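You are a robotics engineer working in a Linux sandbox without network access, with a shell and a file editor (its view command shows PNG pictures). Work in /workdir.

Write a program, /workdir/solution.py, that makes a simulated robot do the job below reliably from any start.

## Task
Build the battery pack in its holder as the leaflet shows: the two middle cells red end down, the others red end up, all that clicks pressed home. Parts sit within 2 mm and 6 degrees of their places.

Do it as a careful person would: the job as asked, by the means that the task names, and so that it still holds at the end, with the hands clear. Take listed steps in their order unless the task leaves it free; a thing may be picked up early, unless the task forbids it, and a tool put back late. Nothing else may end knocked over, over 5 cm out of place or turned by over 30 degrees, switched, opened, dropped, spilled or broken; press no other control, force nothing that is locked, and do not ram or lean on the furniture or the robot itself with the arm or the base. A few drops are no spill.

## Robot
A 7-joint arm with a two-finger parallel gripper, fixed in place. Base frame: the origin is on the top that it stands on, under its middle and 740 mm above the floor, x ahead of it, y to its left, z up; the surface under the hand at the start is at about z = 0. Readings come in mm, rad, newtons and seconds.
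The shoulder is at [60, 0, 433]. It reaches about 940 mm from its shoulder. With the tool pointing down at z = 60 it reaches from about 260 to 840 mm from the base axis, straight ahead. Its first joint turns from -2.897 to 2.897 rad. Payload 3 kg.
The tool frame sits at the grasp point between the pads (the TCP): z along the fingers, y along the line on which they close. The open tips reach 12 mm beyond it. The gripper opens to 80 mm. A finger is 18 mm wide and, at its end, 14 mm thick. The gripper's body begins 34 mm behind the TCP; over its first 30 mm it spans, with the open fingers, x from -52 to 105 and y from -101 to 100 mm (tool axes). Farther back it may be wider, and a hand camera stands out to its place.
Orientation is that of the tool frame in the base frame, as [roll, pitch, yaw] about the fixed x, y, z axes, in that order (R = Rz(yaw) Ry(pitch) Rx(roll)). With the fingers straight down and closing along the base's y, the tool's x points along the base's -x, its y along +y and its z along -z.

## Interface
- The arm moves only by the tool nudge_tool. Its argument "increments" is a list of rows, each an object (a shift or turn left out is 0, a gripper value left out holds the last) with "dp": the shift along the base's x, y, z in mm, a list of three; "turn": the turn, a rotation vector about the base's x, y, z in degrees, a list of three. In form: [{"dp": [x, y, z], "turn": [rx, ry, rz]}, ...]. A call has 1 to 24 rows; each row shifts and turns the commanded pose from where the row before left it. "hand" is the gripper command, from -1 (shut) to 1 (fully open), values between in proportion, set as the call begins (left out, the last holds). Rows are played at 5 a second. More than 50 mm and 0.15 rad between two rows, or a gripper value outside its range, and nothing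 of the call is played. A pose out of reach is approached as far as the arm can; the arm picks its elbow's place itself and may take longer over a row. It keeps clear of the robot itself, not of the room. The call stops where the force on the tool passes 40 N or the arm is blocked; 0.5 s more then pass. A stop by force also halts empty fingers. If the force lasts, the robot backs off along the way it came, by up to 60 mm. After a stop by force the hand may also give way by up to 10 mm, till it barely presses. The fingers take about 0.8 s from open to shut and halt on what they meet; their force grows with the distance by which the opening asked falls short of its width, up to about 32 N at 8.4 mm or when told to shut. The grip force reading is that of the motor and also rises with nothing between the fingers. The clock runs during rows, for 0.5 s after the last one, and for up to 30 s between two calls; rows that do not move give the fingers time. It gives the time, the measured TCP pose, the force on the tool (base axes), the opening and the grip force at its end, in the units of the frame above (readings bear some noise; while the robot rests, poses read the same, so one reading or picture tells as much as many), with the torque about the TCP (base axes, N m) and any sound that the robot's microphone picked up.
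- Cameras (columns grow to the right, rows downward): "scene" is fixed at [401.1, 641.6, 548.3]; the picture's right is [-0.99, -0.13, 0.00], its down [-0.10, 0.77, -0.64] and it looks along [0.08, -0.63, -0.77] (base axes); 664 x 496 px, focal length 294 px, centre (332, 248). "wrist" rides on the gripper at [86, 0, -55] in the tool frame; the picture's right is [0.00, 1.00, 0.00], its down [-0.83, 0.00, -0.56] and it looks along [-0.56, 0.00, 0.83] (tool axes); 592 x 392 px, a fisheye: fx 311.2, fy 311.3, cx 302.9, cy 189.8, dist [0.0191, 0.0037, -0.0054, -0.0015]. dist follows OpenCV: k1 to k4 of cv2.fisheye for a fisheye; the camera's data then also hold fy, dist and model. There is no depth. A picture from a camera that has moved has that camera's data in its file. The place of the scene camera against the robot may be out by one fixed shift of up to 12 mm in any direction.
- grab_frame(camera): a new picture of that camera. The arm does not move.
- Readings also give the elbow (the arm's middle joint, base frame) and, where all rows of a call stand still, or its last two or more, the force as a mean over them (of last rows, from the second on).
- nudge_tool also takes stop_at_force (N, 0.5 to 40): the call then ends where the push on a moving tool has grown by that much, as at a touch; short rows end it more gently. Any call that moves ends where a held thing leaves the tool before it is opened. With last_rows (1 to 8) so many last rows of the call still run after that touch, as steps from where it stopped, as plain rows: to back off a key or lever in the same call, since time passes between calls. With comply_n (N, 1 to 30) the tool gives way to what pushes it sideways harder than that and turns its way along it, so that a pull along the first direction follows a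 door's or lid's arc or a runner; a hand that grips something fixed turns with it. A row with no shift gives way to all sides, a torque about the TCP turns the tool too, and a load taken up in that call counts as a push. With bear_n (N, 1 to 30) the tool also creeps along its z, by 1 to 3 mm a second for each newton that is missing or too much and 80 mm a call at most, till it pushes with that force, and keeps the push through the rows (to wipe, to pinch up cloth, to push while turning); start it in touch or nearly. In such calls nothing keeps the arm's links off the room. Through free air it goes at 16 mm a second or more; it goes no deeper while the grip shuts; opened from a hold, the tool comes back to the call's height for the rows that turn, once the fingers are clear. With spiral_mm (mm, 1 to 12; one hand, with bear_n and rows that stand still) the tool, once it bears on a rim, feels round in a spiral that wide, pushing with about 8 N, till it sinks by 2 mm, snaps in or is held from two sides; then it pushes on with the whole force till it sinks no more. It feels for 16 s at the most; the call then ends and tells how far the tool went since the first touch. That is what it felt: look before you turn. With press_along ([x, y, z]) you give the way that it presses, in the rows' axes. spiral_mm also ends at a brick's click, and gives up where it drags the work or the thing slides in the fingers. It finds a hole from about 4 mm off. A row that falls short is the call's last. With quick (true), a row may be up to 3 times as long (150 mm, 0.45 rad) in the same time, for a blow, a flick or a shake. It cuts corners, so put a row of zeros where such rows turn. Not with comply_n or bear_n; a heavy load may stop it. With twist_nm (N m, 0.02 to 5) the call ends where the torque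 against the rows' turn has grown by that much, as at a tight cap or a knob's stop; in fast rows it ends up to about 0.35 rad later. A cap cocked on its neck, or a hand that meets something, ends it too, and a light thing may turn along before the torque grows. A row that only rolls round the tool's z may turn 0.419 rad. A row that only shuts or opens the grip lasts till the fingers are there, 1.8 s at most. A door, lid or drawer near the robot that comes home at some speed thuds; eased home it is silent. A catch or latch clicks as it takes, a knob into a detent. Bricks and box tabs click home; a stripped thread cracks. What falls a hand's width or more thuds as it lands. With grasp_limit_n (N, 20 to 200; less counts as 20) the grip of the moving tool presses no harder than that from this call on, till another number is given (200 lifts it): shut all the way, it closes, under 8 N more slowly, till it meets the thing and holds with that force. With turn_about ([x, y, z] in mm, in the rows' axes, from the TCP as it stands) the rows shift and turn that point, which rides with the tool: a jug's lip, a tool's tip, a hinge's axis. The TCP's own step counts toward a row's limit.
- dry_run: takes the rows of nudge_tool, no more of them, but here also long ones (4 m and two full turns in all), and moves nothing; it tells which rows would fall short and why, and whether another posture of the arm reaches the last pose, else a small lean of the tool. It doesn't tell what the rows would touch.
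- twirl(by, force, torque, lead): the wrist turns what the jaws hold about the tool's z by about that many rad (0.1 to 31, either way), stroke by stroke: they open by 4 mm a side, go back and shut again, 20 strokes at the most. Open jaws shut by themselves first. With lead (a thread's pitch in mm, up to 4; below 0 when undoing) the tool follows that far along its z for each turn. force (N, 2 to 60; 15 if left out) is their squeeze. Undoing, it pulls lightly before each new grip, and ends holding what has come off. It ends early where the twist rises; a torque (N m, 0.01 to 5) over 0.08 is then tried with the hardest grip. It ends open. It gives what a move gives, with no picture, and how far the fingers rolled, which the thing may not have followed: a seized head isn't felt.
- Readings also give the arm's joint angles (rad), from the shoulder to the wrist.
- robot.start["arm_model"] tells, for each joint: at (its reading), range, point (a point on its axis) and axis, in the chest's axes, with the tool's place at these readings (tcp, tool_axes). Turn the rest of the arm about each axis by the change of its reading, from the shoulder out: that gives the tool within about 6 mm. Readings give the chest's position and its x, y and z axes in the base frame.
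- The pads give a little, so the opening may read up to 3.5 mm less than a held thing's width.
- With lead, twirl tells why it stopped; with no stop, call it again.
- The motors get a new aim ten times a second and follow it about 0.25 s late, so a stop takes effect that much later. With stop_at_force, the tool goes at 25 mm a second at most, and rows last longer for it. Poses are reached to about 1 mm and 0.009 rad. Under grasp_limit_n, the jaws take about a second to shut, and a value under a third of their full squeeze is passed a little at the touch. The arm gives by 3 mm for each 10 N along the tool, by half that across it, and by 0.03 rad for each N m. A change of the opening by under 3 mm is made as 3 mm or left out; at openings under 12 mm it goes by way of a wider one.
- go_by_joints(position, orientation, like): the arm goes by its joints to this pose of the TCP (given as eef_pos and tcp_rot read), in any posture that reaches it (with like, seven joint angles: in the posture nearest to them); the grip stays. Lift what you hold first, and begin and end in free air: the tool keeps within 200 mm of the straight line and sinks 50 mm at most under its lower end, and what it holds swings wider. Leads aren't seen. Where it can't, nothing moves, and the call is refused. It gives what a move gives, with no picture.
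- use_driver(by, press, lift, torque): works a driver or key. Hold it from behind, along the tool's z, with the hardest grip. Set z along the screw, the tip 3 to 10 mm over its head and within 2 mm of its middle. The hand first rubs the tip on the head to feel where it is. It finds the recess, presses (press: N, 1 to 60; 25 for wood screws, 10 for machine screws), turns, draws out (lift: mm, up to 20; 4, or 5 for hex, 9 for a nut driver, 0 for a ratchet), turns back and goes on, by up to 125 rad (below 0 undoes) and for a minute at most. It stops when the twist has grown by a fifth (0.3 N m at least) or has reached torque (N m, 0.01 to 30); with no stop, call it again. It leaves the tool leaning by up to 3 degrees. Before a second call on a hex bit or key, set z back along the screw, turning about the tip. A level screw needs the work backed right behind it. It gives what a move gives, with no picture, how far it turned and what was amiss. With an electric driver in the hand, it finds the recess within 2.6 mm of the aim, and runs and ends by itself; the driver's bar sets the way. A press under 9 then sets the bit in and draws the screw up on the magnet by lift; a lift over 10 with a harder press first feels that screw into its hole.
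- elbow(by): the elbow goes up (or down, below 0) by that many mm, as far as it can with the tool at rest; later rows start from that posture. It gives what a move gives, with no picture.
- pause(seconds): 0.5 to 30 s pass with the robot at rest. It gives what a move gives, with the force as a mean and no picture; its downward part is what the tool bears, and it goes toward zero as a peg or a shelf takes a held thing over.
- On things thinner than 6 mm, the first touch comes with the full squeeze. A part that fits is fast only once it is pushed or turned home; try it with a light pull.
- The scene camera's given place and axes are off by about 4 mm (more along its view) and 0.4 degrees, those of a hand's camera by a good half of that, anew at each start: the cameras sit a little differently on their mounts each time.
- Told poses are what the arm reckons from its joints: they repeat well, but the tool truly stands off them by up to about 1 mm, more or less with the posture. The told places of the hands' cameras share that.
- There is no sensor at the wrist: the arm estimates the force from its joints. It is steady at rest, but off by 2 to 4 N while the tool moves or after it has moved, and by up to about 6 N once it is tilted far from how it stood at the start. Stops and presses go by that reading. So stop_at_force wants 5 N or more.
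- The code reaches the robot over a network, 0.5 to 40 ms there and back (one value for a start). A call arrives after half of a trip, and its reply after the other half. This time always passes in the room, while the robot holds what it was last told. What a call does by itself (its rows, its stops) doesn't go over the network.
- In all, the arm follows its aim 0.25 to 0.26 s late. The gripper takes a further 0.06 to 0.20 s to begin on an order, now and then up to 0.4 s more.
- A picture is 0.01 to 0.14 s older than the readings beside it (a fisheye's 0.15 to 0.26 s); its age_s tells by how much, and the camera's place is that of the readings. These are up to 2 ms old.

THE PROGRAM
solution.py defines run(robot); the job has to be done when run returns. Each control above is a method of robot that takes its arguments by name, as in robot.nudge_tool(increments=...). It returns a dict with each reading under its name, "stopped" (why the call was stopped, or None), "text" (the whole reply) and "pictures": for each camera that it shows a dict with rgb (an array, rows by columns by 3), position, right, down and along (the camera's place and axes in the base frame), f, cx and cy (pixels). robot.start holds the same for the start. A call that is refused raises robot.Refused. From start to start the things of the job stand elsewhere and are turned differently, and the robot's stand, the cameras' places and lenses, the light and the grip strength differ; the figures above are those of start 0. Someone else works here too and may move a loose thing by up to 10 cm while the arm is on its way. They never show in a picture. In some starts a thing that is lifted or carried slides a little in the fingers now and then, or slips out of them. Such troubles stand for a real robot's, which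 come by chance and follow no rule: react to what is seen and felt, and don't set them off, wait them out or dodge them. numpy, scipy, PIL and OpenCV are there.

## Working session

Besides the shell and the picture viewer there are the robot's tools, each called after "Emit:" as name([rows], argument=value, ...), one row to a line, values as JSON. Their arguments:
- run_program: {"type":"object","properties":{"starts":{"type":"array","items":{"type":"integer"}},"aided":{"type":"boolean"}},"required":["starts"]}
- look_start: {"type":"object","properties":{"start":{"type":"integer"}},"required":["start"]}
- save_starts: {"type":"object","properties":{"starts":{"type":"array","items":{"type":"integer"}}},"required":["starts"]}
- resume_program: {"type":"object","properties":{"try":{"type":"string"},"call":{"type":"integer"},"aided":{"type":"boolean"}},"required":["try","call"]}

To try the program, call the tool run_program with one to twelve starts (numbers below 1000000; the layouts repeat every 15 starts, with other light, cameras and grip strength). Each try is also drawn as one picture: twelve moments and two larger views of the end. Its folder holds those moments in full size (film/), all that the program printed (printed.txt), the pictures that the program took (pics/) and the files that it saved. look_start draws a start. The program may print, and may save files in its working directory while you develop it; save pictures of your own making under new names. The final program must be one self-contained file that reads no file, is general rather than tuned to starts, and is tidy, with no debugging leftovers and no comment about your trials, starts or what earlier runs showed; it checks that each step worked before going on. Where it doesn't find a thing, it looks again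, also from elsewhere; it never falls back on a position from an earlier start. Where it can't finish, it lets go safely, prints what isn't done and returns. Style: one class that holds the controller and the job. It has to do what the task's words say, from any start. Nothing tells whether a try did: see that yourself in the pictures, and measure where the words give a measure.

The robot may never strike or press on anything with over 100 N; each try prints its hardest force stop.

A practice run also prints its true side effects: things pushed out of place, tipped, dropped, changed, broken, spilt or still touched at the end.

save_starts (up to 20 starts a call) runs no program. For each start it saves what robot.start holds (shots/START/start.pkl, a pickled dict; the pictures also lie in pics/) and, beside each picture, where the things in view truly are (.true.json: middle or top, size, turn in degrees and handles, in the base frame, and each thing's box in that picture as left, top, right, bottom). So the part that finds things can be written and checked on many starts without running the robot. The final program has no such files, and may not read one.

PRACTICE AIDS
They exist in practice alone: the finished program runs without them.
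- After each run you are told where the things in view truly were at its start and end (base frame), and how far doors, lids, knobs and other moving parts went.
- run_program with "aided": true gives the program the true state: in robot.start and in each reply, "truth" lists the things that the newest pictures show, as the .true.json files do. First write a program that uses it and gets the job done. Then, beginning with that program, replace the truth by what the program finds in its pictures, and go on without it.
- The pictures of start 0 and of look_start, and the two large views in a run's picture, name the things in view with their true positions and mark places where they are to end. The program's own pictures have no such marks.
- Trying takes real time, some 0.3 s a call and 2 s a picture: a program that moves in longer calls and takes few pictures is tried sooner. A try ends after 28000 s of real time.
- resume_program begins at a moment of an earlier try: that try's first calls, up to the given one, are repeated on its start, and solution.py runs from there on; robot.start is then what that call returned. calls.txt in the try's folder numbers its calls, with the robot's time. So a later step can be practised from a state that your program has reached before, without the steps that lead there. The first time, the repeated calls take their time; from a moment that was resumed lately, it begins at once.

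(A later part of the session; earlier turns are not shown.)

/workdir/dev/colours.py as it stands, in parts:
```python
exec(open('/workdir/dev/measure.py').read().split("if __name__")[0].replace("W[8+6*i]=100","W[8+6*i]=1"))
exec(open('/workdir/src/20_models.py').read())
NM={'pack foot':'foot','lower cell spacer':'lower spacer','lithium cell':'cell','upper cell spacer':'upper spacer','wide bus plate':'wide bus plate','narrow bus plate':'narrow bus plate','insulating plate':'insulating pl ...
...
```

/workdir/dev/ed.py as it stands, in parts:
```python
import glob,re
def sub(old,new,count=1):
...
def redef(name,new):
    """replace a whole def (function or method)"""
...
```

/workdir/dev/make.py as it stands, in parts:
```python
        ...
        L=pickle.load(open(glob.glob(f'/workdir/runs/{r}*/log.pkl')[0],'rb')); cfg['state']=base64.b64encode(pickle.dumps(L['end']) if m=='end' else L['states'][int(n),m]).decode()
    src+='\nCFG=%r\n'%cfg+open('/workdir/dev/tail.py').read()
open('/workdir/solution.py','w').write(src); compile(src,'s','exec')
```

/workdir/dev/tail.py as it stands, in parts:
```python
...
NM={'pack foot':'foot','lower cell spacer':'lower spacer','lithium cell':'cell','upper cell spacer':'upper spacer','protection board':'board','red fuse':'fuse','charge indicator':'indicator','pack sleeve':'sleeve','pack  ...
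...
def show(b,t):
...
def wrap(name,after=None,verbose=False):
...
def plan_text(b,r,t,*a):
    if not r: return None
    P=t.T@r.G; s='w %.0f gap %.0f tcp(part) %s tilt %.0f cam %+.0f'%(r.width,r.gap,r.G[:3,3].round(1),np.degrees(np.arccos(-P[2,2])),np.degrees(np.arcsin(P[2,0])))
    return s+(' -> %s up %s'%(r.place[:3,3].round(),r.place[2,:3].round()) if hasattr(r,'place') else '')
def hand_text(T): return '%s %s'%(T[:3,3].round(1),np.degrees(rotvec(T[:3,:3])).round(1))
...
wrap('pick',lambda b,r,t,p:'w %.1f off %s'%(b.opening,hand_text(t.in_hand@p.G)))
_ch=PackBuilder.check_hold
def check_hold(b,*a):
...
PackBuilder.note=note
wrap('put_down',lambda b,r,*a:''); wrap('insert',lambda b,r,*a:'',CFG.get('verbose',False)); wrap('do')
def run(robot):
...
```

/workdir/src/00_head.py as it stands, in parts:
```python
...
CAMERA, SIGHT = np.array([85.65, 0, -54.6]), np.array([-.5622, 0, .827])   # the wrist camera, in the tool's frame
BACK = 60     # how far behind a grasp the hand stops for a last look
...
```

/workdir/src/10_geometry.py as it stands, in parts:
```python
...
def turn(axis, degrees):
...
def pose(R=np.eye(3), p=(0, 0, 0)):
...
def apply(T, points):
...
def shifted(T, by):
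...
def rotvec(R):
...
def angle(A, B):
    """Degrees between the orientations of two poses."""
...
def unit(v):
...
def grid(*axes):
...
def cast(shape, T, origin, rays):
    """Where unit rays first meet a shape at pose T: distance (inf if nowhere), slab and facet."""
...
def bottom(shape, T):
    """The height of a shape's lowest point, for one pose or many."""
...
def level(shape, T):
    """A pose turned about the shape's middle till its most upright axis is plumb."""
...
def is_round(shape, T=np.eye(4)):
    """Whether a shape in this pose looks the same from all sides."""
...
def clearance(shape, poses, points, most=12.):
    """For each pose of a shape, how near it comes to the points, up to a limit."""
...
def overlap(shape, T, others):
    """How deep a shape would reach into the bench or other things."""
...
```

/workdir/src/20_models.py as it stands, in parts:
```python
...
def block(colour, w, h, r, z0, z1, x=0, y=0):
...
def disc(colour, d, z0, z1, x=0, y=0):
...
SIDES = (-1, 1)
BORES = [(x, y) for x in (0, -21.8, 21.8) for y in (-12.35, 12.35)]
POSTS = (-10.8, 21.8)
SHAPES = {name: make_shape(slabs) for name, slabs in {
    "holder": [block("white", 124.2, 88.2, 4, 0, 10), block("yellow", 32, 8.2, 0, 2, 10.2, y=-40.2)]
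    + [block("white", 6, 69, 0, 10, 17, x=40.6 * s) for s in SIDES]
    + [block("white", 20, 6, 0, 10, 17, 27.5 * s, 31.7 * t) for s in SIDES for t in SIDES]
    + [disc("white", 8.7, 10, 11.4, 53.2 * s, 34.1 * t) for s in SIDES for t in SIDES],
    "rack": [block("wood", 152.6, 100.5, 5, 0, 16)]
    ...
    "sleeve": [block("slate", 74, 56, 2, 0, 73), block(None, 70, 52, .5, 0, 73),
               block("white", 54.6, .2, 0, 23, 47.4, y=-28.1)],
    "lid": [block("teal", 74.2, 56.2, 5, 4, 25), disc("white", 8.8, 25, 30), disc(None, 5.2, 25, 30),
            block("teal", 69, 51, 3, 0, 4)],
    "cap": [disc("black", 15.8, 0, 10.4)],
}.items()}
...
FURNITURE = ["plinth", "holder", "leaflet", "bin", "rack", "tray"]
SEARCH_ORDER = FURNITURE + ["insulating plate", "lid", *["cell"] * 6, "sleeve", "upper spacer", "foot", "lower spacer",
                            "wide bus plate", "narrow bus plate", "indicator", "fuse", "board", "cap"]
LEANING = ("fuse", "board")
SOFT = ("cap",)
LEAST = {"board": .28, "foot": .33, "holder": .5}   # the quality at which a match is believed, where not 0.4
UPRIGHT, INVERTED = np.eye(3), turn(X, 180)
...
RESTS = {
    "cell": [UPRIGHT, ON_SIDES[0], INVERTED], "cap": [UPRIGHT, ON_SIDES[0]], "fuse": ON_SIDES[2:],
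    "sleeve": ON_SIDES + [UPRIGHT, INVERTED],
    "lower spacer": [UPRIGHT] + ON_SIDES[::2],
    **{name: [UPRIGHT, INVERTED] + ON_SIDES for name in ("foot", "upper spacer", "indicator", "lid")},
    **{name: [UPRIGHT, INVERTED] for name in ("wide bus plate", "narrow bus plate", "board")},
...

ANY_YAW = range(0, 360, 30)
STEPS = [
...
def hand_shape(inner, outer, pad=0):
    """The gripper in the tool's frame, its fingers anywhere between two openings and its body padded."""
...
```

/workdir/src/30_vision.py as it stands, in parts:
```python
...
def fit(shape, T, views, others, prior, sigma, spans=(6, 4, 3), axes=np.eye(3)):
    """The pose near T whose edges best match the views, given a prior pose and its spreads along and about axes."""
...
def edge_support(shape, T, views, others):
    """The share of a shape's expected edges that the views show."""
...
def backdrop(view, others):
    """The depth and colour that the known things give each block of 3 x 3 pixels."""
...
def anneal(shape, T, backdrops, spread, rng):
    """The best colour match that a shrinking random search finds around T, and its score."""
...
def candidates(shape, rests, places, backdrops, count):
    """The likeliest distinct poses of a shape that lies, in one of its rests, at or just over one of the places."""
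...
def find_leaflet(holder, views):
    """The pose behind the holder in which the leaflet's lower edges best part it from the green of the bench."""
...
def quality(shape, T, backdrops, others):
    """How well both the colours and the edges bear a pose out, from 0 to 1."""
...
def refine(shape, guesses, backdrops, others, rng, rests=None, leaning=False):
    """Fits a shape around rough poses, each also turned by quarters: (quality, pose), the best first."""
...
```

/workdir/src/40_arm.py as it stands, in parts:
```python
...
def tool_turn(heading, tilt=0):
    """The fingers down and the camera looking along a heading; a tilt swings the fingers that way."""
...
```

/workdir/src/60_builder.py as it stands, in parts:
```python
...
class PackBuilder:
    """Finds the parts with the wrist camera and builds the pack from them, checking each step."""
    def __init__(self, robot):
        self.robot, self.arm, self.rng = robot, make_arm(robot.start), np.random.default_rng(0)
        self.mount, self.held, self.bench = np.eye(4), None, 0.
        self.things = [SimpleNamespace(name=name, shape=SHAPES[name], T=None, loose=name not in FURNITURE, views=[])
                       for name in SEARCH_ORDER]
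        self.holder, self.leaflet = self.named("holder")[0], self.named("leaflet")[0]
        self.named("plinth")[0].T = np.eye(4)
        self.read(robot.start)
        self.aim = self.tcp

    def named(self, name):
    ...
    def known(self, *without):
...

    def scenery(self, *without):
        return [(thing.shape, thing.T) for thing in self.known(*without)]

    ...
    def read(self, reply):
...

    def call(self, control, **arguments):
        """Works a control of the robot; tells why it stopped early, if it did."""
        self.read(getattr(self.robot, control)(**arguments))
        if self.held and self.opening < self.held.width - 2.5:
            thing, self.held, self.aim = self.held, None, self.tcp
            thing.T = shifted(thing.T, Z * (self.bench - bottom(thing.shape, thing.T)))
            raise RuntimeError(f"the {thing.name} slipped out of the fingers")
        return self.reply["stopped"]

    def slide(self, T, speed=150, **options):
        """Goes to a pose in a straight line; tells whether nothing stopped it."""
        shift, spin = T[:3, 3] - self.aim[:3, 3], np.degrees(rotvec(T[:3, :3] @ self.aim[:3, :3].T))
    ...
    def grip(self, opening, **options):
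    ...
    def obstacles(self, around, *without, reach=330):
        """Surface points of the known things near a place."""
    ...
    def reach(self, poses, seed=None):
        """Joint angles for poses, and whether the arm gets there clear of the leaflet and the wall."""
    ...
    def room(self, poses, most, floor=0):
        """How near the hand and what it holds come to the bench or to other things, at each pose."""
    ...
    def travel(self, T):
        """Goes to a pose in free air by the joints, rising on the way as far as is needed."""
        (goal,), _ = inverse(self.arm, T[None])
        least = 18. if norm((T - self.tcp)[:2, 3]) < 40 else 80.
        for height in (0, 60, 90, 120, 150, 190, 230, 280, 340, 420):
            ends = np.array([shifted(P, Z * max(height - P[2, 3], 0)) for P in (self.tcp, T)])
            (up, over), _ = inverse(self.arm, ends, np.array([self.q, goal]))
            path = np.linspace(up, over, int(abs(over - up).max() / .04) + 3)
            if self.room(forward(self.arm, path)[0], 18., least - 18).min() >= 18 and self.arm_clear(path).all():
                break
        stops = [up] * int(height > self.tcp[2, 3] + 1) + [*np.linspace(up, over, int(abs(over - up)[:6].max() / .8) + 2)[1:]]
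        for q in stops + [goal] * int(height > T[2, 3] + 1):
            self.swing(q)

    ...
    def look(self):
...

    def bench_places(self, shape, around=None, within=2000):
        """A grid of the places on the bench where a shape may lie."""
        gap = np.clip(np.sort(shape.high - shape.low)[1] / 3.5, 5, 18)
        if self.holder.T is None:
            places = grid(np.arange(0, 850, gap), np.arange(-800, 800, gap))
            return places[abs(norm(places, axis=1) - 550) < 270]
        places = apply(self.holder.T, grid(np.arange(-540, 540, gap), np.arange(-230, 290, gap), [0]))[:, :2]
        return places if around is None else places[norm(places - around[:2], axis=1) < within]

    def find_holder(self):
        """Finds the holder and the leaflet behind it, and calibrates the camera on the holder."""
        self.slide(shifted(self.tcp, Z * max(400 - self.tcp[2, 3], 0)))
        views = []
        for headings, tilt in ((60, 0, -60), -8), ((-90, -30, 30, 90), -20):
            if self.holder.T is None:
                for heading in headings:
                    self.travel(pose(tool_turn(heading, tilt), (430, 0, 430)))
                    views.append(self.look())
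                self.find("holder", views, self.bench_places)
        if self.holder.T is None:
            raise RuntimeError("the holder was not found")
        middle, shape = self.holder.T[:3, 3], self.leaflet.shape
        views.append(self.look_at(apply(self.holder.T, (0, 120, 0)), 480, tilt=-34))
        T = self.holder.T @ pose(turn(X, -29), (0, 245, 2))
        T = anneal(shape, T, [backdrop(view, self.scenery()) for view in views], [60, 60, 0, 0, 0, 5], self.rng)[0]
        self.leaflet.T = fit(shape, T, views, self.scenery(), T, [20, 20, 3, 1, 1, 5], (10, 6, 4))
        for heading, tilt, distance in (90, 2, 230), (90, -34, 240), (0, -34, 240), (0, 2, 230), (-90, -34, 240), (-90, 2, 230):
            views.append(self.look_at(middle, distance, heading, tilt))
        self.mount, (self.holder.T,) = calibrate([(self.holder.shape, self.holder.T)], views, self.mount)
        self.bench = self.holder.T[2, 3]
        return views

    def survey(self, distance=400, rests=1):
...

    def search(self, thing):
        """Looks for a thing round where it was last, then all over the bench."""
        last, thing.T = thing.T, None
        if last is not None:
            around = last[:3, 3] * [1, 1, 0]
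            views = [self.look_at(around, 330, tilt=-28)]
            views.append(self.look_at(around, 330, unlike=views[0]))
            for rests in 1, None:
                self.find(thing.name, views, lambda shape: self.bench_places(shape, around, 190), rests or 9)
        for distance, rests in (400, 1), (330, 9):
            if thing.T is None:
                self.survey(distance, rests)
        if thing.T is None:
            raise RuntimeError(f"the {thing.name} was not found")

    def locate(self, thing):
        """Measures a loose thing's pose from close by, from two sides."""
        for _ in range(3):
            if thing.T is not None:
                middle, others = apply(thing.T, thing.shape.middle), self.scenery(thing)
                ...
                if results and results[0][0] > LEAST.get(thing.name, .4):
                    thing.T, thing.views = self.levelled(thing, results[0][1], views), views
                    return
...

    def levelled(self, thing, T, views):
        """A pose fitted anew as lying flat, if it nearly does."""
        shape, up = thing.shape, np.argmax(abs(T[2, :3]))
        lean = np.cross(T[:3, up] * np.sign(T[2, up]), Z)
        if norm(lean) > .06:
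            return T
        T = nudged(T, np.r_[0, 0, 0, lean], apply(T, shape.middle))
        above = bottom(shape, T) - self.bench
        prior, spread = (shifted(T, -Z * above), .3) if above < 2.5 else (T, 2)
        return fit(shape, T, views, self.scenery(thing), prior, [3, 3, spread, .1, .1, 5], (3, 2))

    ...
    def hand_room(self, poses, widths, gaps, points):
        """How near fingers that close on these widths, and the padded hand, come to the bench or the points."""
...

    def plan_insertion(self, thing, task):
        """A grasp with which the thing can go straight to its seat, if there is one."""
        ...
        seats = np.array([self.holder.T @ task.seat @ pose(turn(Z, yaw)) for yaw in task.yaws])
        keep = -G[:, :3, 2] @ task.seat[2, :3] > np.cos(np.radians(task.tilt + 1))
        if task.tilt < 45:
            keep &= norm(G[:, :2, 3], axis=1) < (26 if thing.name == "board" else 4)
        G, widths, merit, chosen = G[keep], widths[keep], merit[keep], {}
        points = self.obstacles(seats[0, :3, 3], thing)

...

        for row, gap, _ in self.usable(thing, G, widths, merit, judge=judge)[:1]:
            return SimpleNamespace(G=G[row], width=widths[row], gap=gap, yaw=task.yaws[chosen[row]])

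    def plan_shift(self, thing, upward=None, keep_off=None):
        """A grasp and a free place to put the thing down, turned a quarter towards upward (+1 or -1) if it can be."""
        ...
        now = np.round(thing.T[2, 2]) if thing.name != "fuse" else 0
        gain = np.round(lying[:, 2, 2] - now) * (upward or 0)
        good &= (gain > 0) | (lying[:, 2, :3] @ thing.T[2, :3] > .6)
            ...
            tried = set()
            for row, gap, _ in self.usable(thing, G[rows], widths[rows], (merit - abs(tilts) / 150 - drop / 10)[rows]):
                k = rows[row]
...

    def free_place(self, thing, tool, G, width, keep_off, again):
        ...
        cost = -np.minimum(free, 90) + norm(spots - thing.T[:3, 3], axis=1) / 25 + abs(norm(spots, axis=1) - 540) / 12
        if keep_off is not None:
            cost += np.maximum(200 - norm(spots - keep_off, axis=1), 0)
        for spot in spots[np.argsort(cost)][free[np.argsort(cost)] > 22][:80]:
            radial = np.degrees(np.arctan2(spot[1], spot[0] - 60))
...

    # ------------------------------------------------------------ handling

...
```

```bash
cd /workdir && cat > /tmp/e.py <<'E'
exec(open('/workdir/dev/ed.py').read())
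sub('block("white", 54.6, .2, 0, 23, 47.4, y=-28.1)','block("white", 54.6, .2, 0, 25.7, 50.2, y=-28.1)')
sub('disc("black", 15.8, 0, 10.4)','disc("black", 15.8, 0, 10.7)')
redef('step','''
def step(name, bases, place, entry, flipped=False, yaws=(0, 180), early=0, tilt=8, snaps=False):
    """A step of the leaflet. The part goes to a place in the holder's frame, onto the bases, which it first
    meets entry mm higher up. The fingers let go early mm higher up and may lean by tilt degrees."""
    return SimpleNamespace(name=name, bases=bases, entry=entry, early=early, tilt=tilt, yaws=yaws, snaps=snaps,
                           seat=pose(INVERTED if flipped else UPRIGHT, place))
''')
s=open('/workdir/src/20_models.py').read()
a,b=s.index('ANY_YAW = '),s.index('@cache')
s=s[:a]+'''ANY_YAW, PLATES = range(0, 360, 30), ["wide bus plate", "narrow bus plate"]
STEPS = [
    step("foot", ["holder"], (0, 0, 10), 7),
    step("lower spacer", ["foot"], (0, 0, 16), 5),
    *[step("cell", ["lower spacer"], (x, y, 16 if x else 81), 20, not x, ANY_YAW, 13, 0) for x, y in BORES],
    step("upper spacer", ["cell"], (0, 0, 71.6), 9, yaws=[0]),
    *[step(name, ["upper spacer"], (x, 0, 83), 3) for name, x in zip(PLATES, POSTS)],
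    step("insulating plate", PLATES, (0, 0, 86), 13, yaws=[0], early=3),
    step("board", ["insulating plate"], (0, 0, 89), 10, yaws=[0]),
    step("fuse", ["board"], (-24.4, 0, 92.3), 6.3, tilt=61, snaps=True),
    step("indicator", ["board"], (5.6, 0, 90.6), 5.4, snaps=True),
    step("sleeve", ["upper spacer"], (0, 0, 21), 68, yaws=[0]),
    step("lid", ["sleeve"], (0, 0, 90), 4),
    step("cap", ["lid"], (0, 0, 115), 5.5, yaws=ANY_YAW, snaps=True),
]


'''+s[b:]
open('/workdir/src/20_models.py','w').write(s)

sub('''        self.things = [SimpleNamespace(name=name, shape=SHAPES[name], T=None, loose=name not in FURNITURE, views=[])
                       for name in SEARCH_ORDER]
''','''        self.things = [SimpleNamespace(name=name, shape=SHAPES[name], T=None, last=None, sure=True,
                                       loose=name not in FURNITURE) for name in SEARCH_ORDER]
''')
sub('''    def scenery(self, *without):''','''    def loose(self, *without):
        return [thing for thing in self.known(*without) if thing.loose]

    def scenery(self, *without):''')
redef('call','''
    def call(self, control, **arguments):
        """Works a control of the robot; tells why it stopped early, if it did."""
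        self.read(getattr(self.robot, control)(**arguments))
        thing, stopped = self.held, self.reply["stopped"]
        if thing and (self.opening < thing.width - 2.5 or "left the tool" in (stopped or "")):
            self.held, self.aim = None, self.tcp
            self.forget(thing)
            raise RuntimeError(f"the {thing.name} slipped out of the fingers")
        return stopped
''')
sub('''        least = 18. if norm((T - self.tcp)[:2, 3]) < 40 else 80.''','''        least = 18. if self.held or norm((T - self.tcp)[:2, 3]) < 40 else 80.''')
redef('look_at','''
    def look_at(self, point, distance, heading=None, tilt=-10, unlike=None, side=None):
        """A picture of a point from about this distance, heading and tilt, from unlike another view, or from a side."""
        radial = np.degrees(np.arctan2(point[1], point[0] - 60))
        turns, tilts, ranges = grid(np.arange(-150, 181, 30), np.arange(-58, 39, 12), [1, 1.25, 1.6]).T
        R = np.array([tool_turn(radial + a, b) for a, b in zip(turns, tilts)])
        eyes = point - R @ SIGHT * distance * ranges[:, None]
        poses, ways = np.array([pose(r, eye - r @ CAMERA) for r, eye in zip(R, eyes)]), unit(eyes - point)
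        q, good = self.reach(poses)
        good &= self.room(poses, 30.) >= 30
        cost = abs(tilts - tilt) / 20 + 4 * ranges + abs(q - self.q).sum(1) / 3 + 100 * ~good
        for shape, T in self.scenery():
            if shape.radius > 30 and overlap(SHAPES["cap"], pose(p=point), [(shape, T)]) < 1:
                cost += 6 * (cast(shape, T, point, ways)[0] < distance)
        if heading is not None:
            cost += abs(turns - heading) / 10
        if unlike:
            cost += 15 * np.maximum(ways @ unit(unlike.T[:3, 3] - point) - .75, 0)
        if side is not None:
            cost += 20 * np.maximum(.65 - ways @ side, 0)
        if cost.min() < 100:
            self.travel(poses[cost.argmin()])
        return self.look()

    def look_twice(self, point, distance=185, tilt=-10):
        first = self.look_at(point, distance, tilt=tilt)
        return [first, self.look_at(point, distance, tilt=tilt, unlike=first)]
''')
redef('find','''
    def forget(self, thing):
        if thing.T is not None:
            thing.T, thing.last, thing.sure = None, apply(thing.T, thing.shape.middle), False

    def find(self, name, views, around=None):
        """Searches views for the missing things of a name; one that got lost may lie any way up."""
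        shape = SHAPES[name]
        for _ in range(3):
            missing, others = [thing for thing in self.named(name) if thing.T is None], self.scenery()
            if not missing:
                return
            before, usual = len(missing), all(thing.sure for thing in missing)
            rests, backdrops = RESTS[name][:1] if usual else RESTS[name], [backdrop(view, others) for view in views]
            guesses = candidates(shape, rests, self.places(shape, around), backdrops, 2 * len(missing) + 1)
            for score, T in refine(shape, guesses, backdrops, others, self.rng, None, name in LEANING or not usual):
                if missing and score > LEAST.get(name, .4) and overlap(shape, T, self.scenery()) < 8:
                    missing.pop().T = T
            if len(missing) == before:
                return
''')
redef('bench_places','''
    def places(self, shape, around=None):
        """A grid of the places, on the bench and on the pack, where a shape may lie."""
        gap = np.clip(np.sort(shape.high - shape.low)[1] / 3.5, 5, 18)
        if self.holder.T is None:
            places = grid(np.arange(0, 850, gap), np.arange(-800, 800, gap), [0])
            return places[abs(norm(places, axis=1) - 550) < 270]
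        places = apply(self.holder.T, grid(np.arange(-600, 600, gap), np.arange(-240, 330, gap), [0]))
        pack = np.vstack([apply(t.T, t.shape.skin) for t in self.known() if not t.loose and t.shape.radius < 80])
        tops = places[norm(places - self.holder.T[:3, 3], axis=1) < 50]
        tops[:, 2] = [pack[norm(pack[:, :2] - top[:2], axis=1) < 8, 2].max(initial=0) for top in tops]
        places = np.vstack([places, tops[tops[:, 2] > 18]])
        return places if around is None else places[norm((places - around)[:, :2], axis=1) < 190]
''')
sub('self.find("holder", views, self.bench_places)','self.find("holder", views)')
sub('''        middle, shape = self.holder.T[:3, 3], self.leaflet.shape
        views.append(self.look_at(apply(self.holder.T, (0, 120, 0)), 480, tilt=-34))
        T = self.holder.T @ pose(turn(X, -29), (0, 245, 2))
        T = anneal(shape, T, [backdrop(view, self.scenery()) for view in views], [60, 60, 0, 0, 0, 5], self.rng)[0]
        self.leaflet.T = fit(shape, T, views, self.scenery(), T, [20, 20, 3, 1, 1, 5], (10, 6, 4))
''','''        middle = self.holder.T[:3, 3]
        views.append(self.look_at(apply(self.holder.T, (0, 120, 0)), 480, tilt=-34))
        self.leaflet.T, self.named("bin")[0].T = find_leaflet(self.holder.T, views), self.holder.T
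''')
sub('''        self.bench = self.holder.T[2, 3]
        return views
''','''        self.bench = self.holder.T[2, 3]
''')
redef('survey','''
    def survey(self, distance=400):
        """Searches pictures of the whole bench for all that is missing."""
        spots = [(x, y * s) for s, x in zip(SIDES * 2, (-375, -125, 125, 375)) for y in (-105, 105)]
        views = [self.look_at(apply(self.holder.T, (x, y + 10, 0)), distance, tilt=-28) for x, y in spots]
        for name in dict.fromkeys(SEARCH_ORDER):
            self.find(name, views)
''')
redef('search','''
    def search(self, thing):
        """Looks for a thing round where it was last, then all over the bench."""
        self.forget(thing)
        if thing.last is not None:
            self.find(thing.name, self.look_twice(thing.last * [1, 1, 0], 330, -28), thing.last)
        for distance in 330, 400:
            if thing.T is None:
                self.survey(distance)
                thing.sure = False
        if thing.T is None:
            raise RuntimeError(f"the {thing.name} was not found")
''')
redef('locate','''
    def identify(self, thing, views):
        """Fits a thing anew to close views, in each way that it may lie; tells whether they bear it out."""
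        others, rests = self.scenery(thing), None if thing.sure else RESTS[thing.name]
        results = refine(thing.shape, [thing.T], [backdrop(view, others) for view in views], others, self.rng, rests, True)
        found = bool(results) and results[0][0] > LEAST.get(thing.name, .4)
        if found:
            thing.T = self.levelled(thing, results[0][1], views)
        return found

    def label_unseen(self, thing, views):
        """Whether the thing is the sleeve and its label, which tells its top and front, is yet to be looked at."""
        facing = [unit(view.T[:3, 3] - apply(thing.T, (0, -28, 38))) @ -thing.T[:3, 1] for view in views]
        return thing.name == "sleeve" and thing.T[2, 1] < .7 and max(facing) < .4

    def locate(self, thing):
        """Measures a loose thing's pose from close by, from two sides or more."""
        for _ in range(3):
            if thing.T is not None:
                middle = apply(thing.T, thing.shape.middle)
                views = self.look_twice(middle)
                while self.identify(thing, views):
                    if len(views) > 4 or not self.label_unseen(thing, views):
                        thing.sure = thing.name != "sleeve"
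                        return
                    views.append(self.look_at(middle, 185, side=-thing.T[:3, 1]))
            self.search(thing)
        raise RuntimeError(f"the {thing.name} could not be made out")
''')
redef('levelled','''
    def levelled(self, thing, T, views):
        """A pose fitted anew as lying flat, if it nearly does."""
        shape, flat = thing.shape, level(thing.shape, T)
        if angle(flat, T) > 3.5:
            return T
        above = bottom(shape, flat) - self.bench
        prior, spread = (shifted(flat, -Z * above), .3) if above < 2.5 else (flat, 2)
        return fit(shape, flat, views, self.scenery(thing), prior, [3, 3, spread, .1, .1, 5], (3, 2))
''')
sub('def plan_insertion(self, thing, task):','def plan_insertion(self, thing, task, ignore=()):')
sub('''        keep = -G[:, :3, 2] @ task.seat[2, :3] > np.cos(np.radians(task.tilt + 1))
''','''        tilts = np.degrees(np.arccos(np.clip(-G[:, :3, 2] @ task.seat[2, :3], -1, 1)))
        keep = (tilts < task.tilt + 1) & (G[:, :3, :3] @ SIGHT @ task.seat[2, :3] < -.6)
''')
sub('''G[keep], widths[keep], merit[keep], {}
        points = self.obstacles(seats[0, :3, 3], thing)''','''G[keep], widths[keep], (merit - tilts / 40)[keep], {}
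        points = self.obstacles(seats[0, :3, 3], thing, *ignore)''')
sub('''merit, judge=judge)[:1]:
            return SimpleNamespace(G=G[row], width=widths[row], gap=gap, yaw=task.yaws[chosen[row]])''','''merit, ignore, judge)[:1]:
            return SimpleNamespace(G=G[row], width=widths[row], gap=gap, place=seats[chosen[row]])''')
sub('def plan_shift(self, thing, upward=None, keep_off=None):','def plan_shift(self, thing, upward=0, keep_off=(), ignore=()):')
sub('* (upward or 0)','* upward')
sub('(merit - abs(tilts) / 150 - drop / 10)[rows]):','(merit - abs(tilts) / 150 - drop / 10)[rows], ignore):')
sub('''        if keep_off is not None:
            cost += np.maximum(200 - norm(spots - keep_off, axis=1), 0)
''','''        for other in keep_off:
            cost += np.maximum(200 - norm(spots - other.T[:3, 3], axis=1), 0)
''')
s=open('/workdir/src/60_builder.py').read()
a=s.index('    # ------------------------------------------------------------ handling')
s=s[:a]+'''    def in_the_way(self, thing, plan):
        """The loose things that leave the hand no room for a plan."""
        poses, both = np.array([thing.T, plan.place]) @ plan.G, np.ones(2)
        return [other for other in self.loose(thing)
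                if self.hand_room(poses, plan.width * both, plan.gap * both, apply(other.T, other.shape.skin)).min() < 1]

    # ------------------------------------------------------------ handling

    def pick(self, thing, plan):
        """Takes a thing up with a planned grasp, after a last look at it."""
        soft = thing.name in SOFT
        self.grip(max(plan.width + 2 * plan.gap, 14))
        self.travel(thing.T @ plan.G @ pose(p=-Z * BACK))
        view, others = self.look(), self.scenery(thing)
        T = fit(thing.shape, thing.T, [view], others, thing.T, [1.5, 1.5, .2, .1, .1, 2], (5, 3, 2))
        if quality(thing.shape, T, [backdrop(view, others)], others) < .7 * LEAST.get(thing.name, .4):
            raise RuntimeError(f"the {thing.name} is no longer where it was")
        thing.T, grasp = T, T @ plan.G
        free = (self.slide(grasp @ pose(p=-Z * 30), 80) and self.slide(grasp @ pose(p=-Z * 5), 25, stop_at_force=7)
                and self.slide(grasp, 8, stop_at_force=6))
        if not free and norm(grasp[:3, 3] - self.tcp[:3, 3]) > 2.5:
            self.back_off()
            raise RuntimeError(f"the fingers met something on the way to the {thing.name}")
        self.grip((plan.width - 3) * soft)
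        if not -4 - soft < self.opening - plan.width < 2 or self.opening < 1:
            self.grip(plan.width + 2 * plan.gap)
            self.back_off()
            raise RuntimeError(f"the fingers missed the {thing.name}")
        thing.in_hand, thing.width, thing.origin, self.held = inv(self.tcp) @ T, self.opening, T, thing
        thing.in_hand[1, 3] = inv(plan.G)[1, 3]
        self.slide(shifted(self.aim, Z * 25), 50)

    def back_off(self, by=40):
        self.slide(self.aim @ pose(p=-Z * by), 80)

    def let_go(self, gap=5):
        thing, self.held = self.held, None
        self.grip(max(self.opening + 2 * gap + 1 + 3 * (thing.name in SOFT), 14))

    def check_hold(self, view):
        """Measures how the held thing sits between the fingers: as it was, or slid."""
        thing, others = self.held, self.scenery(self.held)
        still = fit(thing.shape, thing.T, [view], others, thing.T, [.5, 1, .1, .3, .3, .5], (4, 2), view.T[:3, :3])
        slid = fit(thing.shape, thing.T, [view], others, thing.T, [3, 1, 3, .5, 4, 1], (28, 12, 5, 2), self.tcp[:3, :3])
        support = [edge_support(thing.shape, T, [view], others) for T in (still, slid)]
        self.note("hold", thing, still, slid, support, view)
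        thing.T = slid if support[1] > support[0] + .08 else still
        thing.in_hand = inv(self.tcp) @ thing.T

    def put_down(self, place):
        """Sets the held thing down."""
        thing = self.held
        self.travel(shifted(place, Z * 30) @ inv(thing.in_hand))
        self.check_hold(self.look())
        goal = place @ inv(thing.in_hand)
        if self.slide(shifted(goal, Z * 5), 25, stop_at_force=7):
            self.slide(shifted(goal, -Z * 2), 5, stop_at_force=5)
        self.let_go()
        self.back_off()

    def line_up(self, task, seat):
        """Measures the held part and what it goes onto in one picture; gives the tool's pose at the seat."""
        view = self.look()
        self.check_hold(view)
        bases = [thing for thing in self.known() if thing.name in task.bases]
        moves = [fit(base.shape, base.T, [view], self.scenery(base), base.T, [1, 1, .2, .1, .1, .5], (8, 4, 2))
                 @ inv(base.T) @ seat for base in bases]
        seen = pose(Rotation.from_matrix([T[:3, :3] for T in moves]).mean().as_matrix(), np.mean(moves, 0)[:3, 3])
        self.note("base", bases, seat, seen, view)
        return seen @ inv(self.held.in_hand)

    def sink(self, task, goal):
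        """Lowers the held part into its seat, feeling for the way where it meets a rim; tells whether it went in."""
        depth = goal[2, 3] + task.early + min(task.entry / 2, 3)
        self.slide(shifted(goal, Z * (task.early or -3)), 6, stop_at_force=8)
        self.note("sunk", goal)
        if self.tcp[2, 3] > depth:
            self.call("nudge_tool", increments=[{"dp": [0, 0, 0]}] * 3, bear_n=10, spiral_mm=3, press_along=[0, 0, -1])
            self.aim = self.tcp
            self.note("spiral", goal)
        return self.tcp[2, 3] < depth

    def insert(self, task, seat):
        """Brings the held part over its seat, lines it up by sight, sets it in and lets go."""
        thing = self.held
        for _ in range(3):
            self.travel(shifted(seat, Z * (task.entry + 25)) @ inv(thing.in_hand))
            self.slide(shifted(self.line_up(task, seat), Z * (task.entry + 6)), 25, stop_at_force=7)
            goal = self.line_up(task, seat)
            self.slide(shifted(goal, Z * (task.entry + 3)), 15, stop_at_force=7)
            if self.sink(task, goal):
                self.let_go(3)
                self.back_off(BACK)
                thing.T = seat
                return
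            self.slide(shifted(goal, Z * (task.entry + 22)), 40)
        raise RuntimeError(f"the {thing.name} would not go in")

    def press(self, thing, seat, force):
        """Pushes a part down with the shut fingertips; gives how far above its seat it ends."""
        own = apply(seat, thing.shape.skin)
        rest = self.obstacles(seat[:3, 3], thing)
        spots = apply(seat, grid(np.arange(-36, 37, 2), [0], [0]))
        poses = np.array([pose(self.holder.T[:3, :3] @ tool_turn(yaw), spot) for spot in spots for yaw in (0, 180, 90, -90)])
        for P in poses:
            P[2, 3] = own[(abs(apply(inv(P), own)[:, :2]) < [7, 11]).all(1), 2].max(initial=0) + 12.3
        q, good = self.reach(poses)
        good &= clearance(hand_shape(0, 0), poses + pose(np.zeros((3, 3)), Z * .8) * [[1], [1], [1], [0]], rest) > 0
        cost = norm((poses - seat)[:, :2, 3], axis=1) + abs(q[:, 6] - self.q[6]) / 3 + 1e3 * ~good
        cost += 2 * (abs(poses[:, :3, 1] @ seat[:3, 1]) < .5) + 1e3 * (poses[:, 2, 3] < 13)
        if cost.min() > 1e3:
            raise RuntimeError(f"the fingertips can't get at the {thing.name}")
        goal = poses[cost.argmin()]
        proud = max((thing.T - seat)[2, 3], 0)
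        self.grip(0)
        self.travel(shifted(goal, Z * (proud + 25)))
        self.slide(shifted(goal, Z * (proud + 4)), 25, stop_at_force=7)
        self.slide(shifted(goal, -Z * 18), 6, stop_at_force=force)
        left = self.tcp[2, 3] - goal[2, 3]
        self.note("pressed", goal)
        self.slide(shifted(goal, Z * (proud + 30)), 60)
        self.grip(50)
        return left

    # ------------------------------------------------------------ the job

    def shift(self, thing, upward=0, keep_off=()):
        """Puts a thing down at a free place, turned towards upward, or else moves one that is in its way."""
        plan = self.plan_shift(thing, upward, keep_off)
        if plan:
            self.pick(thing, plan)
            self.put_down(plan.place)
        elif len(keep_off) > 2 or not self.make_way(thing, self.plan_shift(thing, upward, keep_off, self.loose()), keep_off):
            raise RuntimeError(f"no way was found to take the {thing.name}")

    def make_way(self, thing, plan, keep_off=()):
        """Moves a thing that is in the way of a plan; tells whether there was one."""
        blockers = self.in_the_way(thing, plan) if plan else []
        if blockers:
            blocker = max(blockers, key=lambda other: apply(other.T, other.shape.skin)[:, 2].max())
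            self.locate(blocker)
            self.shift(blocker, 0, [thing, *(keep_off or [self.holder])])
        return bool(blockers)

    def uncover(self):
        """Takes flat parts off whatever they lie on."""
        for thing in [thing for thing in self.things if thing.name in LEANING]:
            for _ in range(3):
                if thing.T is None or bottom(thing.shape, thing.T) > 4 or any(
                        clearance(thing.shape, [thing.T, shifted(thing.T, -Z * 8)], apply(T, shape.skin)).min() < 4
                        for shape, T in self.scenery(thing)):
                    self.locate(thing)
                    self.shift(thing, 0, [self.holder])

    def nearest_seat(self, thing, task):
        """The one of a step's seats that a part is turned most like, and how far it is beside, above and turned from it."""
        seats = [self.holder.T @ task.seat @ pose(turn(Z, yaw)) for yaw in task.yaws]
        seat = min(seats, key=lambda seat: angle(seat, thing.T))
        off = apply(thing.T, thing.shape.middle) - apply(seat, thing.shape.middle)
        lean = np.degrees(np.arccos(min(seat[:3, 2] @ thing.T[:3, 2], 1)))
        return seat, norm(off[:2]), off[2], lean if is_round(thing.shape) else angle(seat, thing.T)

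    def inspect(self, thing):
        """Measures a part that should be in its seat, from two sides."""
        shape, others = thing.shape, self.scenery(thing)
        views = self.look_twice(apply(thing.T, shape.skin)[apply(thing.T, shape.skin)[:, 2] > bottom(shape, thing.T) + .6 * (shape.high - shape.low)[2]].mean(0))
        T = fit(shape, thing.T, views, others, thing.T, [1, 1, 2, 1.5, 1.5, 1.5], (10, 5, 2))
        score = quality(shape, T, [backdrop(view, others) for view in views], others)
        self.note("inspect", thing, T, score)
        if score > .8 * LEAST.get(thing.name, .4):
            thing.T = T
        else:
            self.locate(thing)

    def settle(self, thing, task):
        """Whether a part is home, after pressing it if it clicks or stands proud."""
        seat, beside, above, turned = self.nearest_seat(thing, task)
        if beside > 2.5 or turned > 6 or above > max(task.early + 2, .7 * task.entry):
            return False
        if task.snaps or above > 1.2:
            if self.press(thing, seat, 28 if task.snaps else 15) > 1.2:
                self.inspect(thing)
                return False
        thing.T, thing.loose = seat, False
        return True

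    def choose(self, task):
        """The part for a step: a lost one first, else the one that is nearest to going in."""
        def cost(thing):
            if thing.T is None:
                return -1e4
            beside = self.nearest_seat(thing, task)[1]
            return abs(norm(thing.T[:3, 3]) - 540) - 500 * thing.T[2, 2] * task.seat[2, 2] - 2000 * (beside < 80)
        return min([thing for thing in self.named(task.name) if thing.loose], key=cost)

    def do(self, task):
        """Carries out a step of the leaflet."""
        for _ in range(8):
            thing = self.choose(task)
            self.locate(thing)
            if self.settle(thing, task):
                return
            plan = self.plan_insertion(thing, task)
            if plan:
                self.pick(thing, plan)
                self.insert(task, plan.place)
                self.inspect(thing)
                if self.settle(thing, task):
                    return
            elif not self.make_way(thing, self.plan_insertion(thing, task, self.loose())):
                self.shift(thing, task.seat[2, 2])
        raise RuntimeError(f"the {task.name} is not in its place")

    def recover(self):
        """Puts back what is held and lifts the hand clear."""
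        try:
            if self.held:
                self.put_down(self.held.origin)
        except RuntimeError:
            if self.held:
                self.let_go()
        self.slide(shifted(self.aim, Z * max(150 - self.aim[2, 3], 0)), 80)

    def persist(self, action, *arguments):
        """Tries something till it works; where it keeps failing, the bench is looked over anew."""
        for attempt in range(8):
            try:
                if attempt in (3, 6) and self.holder.T is not None:
                    for thing in self.loose():
                        self.forget(thing)
                    self.survey()
                return action(*arguments)
            except RuntimeError as trouble:
                failure = trouble
                self.recover()
        raise failure

    def build(self, first=0, last=99):
        """The whole job."""
        left = STEPS[first:last]
        try:
            if not first:
                for action in self.find_holder, self.survey, self.uncover:
                    self.persist(action)
            while left:
                self.persist(self.do, left[0])
                left.pop(0)
            print("The pack is built.")
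        except (RuntimeError, self.robot.Refused) as trouble:
            self.recover()
            print(f"Stopped, as {trouble}. Not done: {', '.join(task.name for task in left)}.")
        self.slide(shifted(self.aim, Z * max(250 - self.aim[2, 3], 0)))


def run(robot):
    PackBuilder(robot).build()
'''
open('/workdir/src/60_builder.py','w').write(s)

t=open('/workdir/dev/tail.py').read()
a,b=t.index('_ch=PackBuilder.check_hold'),t.index("wrap('put_down'")
t=t[:a]+'''def delta(b,t,T,R):
    c=apply(t.T,t.shape.middle); return '%s %s'%((R.T@(apply(T,t.shape.middle)-c)).round(1),np.degrees(R.T@rotvec(T[:3,:3]@t.T[:3,:3].T)).round(1))
def note(b,what,*a):
    H=inv(b.holder.T)
    if what=='hold':
        t,still,slid,sup,view=a; R=b.tcp[:3,:3]; c=apply(t.T,t.shape.middle)
        tr=[u for u in b.robot.truth if NM.get(u['name'],u['name'])==t.name]
        tr=(R.T@(min(tr,key=lambda u:norm(c-u['centre']))['centre']-c)).round(1) if tr else ''
        print('    hold@%d still %.2f %s | slid %.2f %s | true'%(b.robot.n,sup[0],delta(b,t,still,R),sup[1],delta(b,t,slid,R)),tr,'SLID' if sup[1]>sup[0]+.08 else '')
    elif what=='base':
        bases,seat,seen,view=a; print('    base',(H[:3,:3]@(seen-seat)[:3,3]).round(1),'%.1f'%np.degrees(rotvec(seen[:3,:3]@seat[:3,:3].T))[2])
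    elif what=='inspect':
        t,T,q=a; print('    inspect@%d q %.2f'%(b.robot.n,q),delta(b,t,T,b.holder.T[:3,:3]),show(b,t).partition('truth')[2])
    else: print('   ',what+'@%d'%b.robot.n,(H[:3,:3]@(b.tcp-a[0])[:3,3]).round(1),'F',np.array(b.reply['ft_force']))
PackBuilder.note=note
'''+t[b:]
t=t.replace("NM={","NM={'dust cap':'cap',").replace("(' -> %s up %s'%(r.place[:3,3].round(),r.place[2,:3].round()) if hasattr(r,'place') else '')","' -> %s up %s'%(r.place[:3,3].round(),r.place[2,:3].round())")
open('/workdir/dev/tail.py','w').write(t)
E
python /tmp/e.py && python dev/make.py && grep -n "def find_holder" -A 22 src/60_builder.py
```

```text
186:    def find_holder(self):
187-        """Finds the holder and the leaflet behind it, and calibrates the camera on the holder."""
188-        self.slide(shifted(self.tcp, Z * max(400 - self.tcp[2, 3], 0)))
189-        views = []
190-        for headings, tilt in ((60, 0, -60), -8), ((-90, -30, 30, 90), -20):
191-            if self.holder.T is None:
192-                for heading in headings:
193-                    self.travel(pose(tool_turn(heading, tilt), (430, 0, 430)))
194-                    views.append(self.look())
195-                self.find("holder", views)
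196-        if self.holder.T is None:
197-            raise RuntimeError("the holder was not found")
198-        middle = self.holder.T[:3, 3]
199-        views.append(self.look_at(apply(self.holder.T, (0, 120, 0)), 480, tilt=-34))
200-        self.leaflet.T, self.named("bin")[0].T = find_leaflet(self.holder.T, views), self.holder.T
201-        for heading, tilt, distance in (90, 2, 230), (90, -34, 240), (0, -34, 240), (0, 2, 230), (-90, -34, 240), (-90, 2, 230):
202-            views.append(self.look_at(middle, distance, heading, tilt))
203-        self.mount, (self.holder.T,) = calibrate([(self.holder.shape, self.holder.T)], views, self.mount)
204-        self.bench = self.holder.T[2, 3]
205-
206-    def survey(self, distance=400):
207-        """Searches pictures of the whole bench for all that is missing."""
208-        spots = [(x, y * s) for s, x in zip(SIDES * 2, (-375, -125, 125, 375)) for y in (-105, 105)]
```

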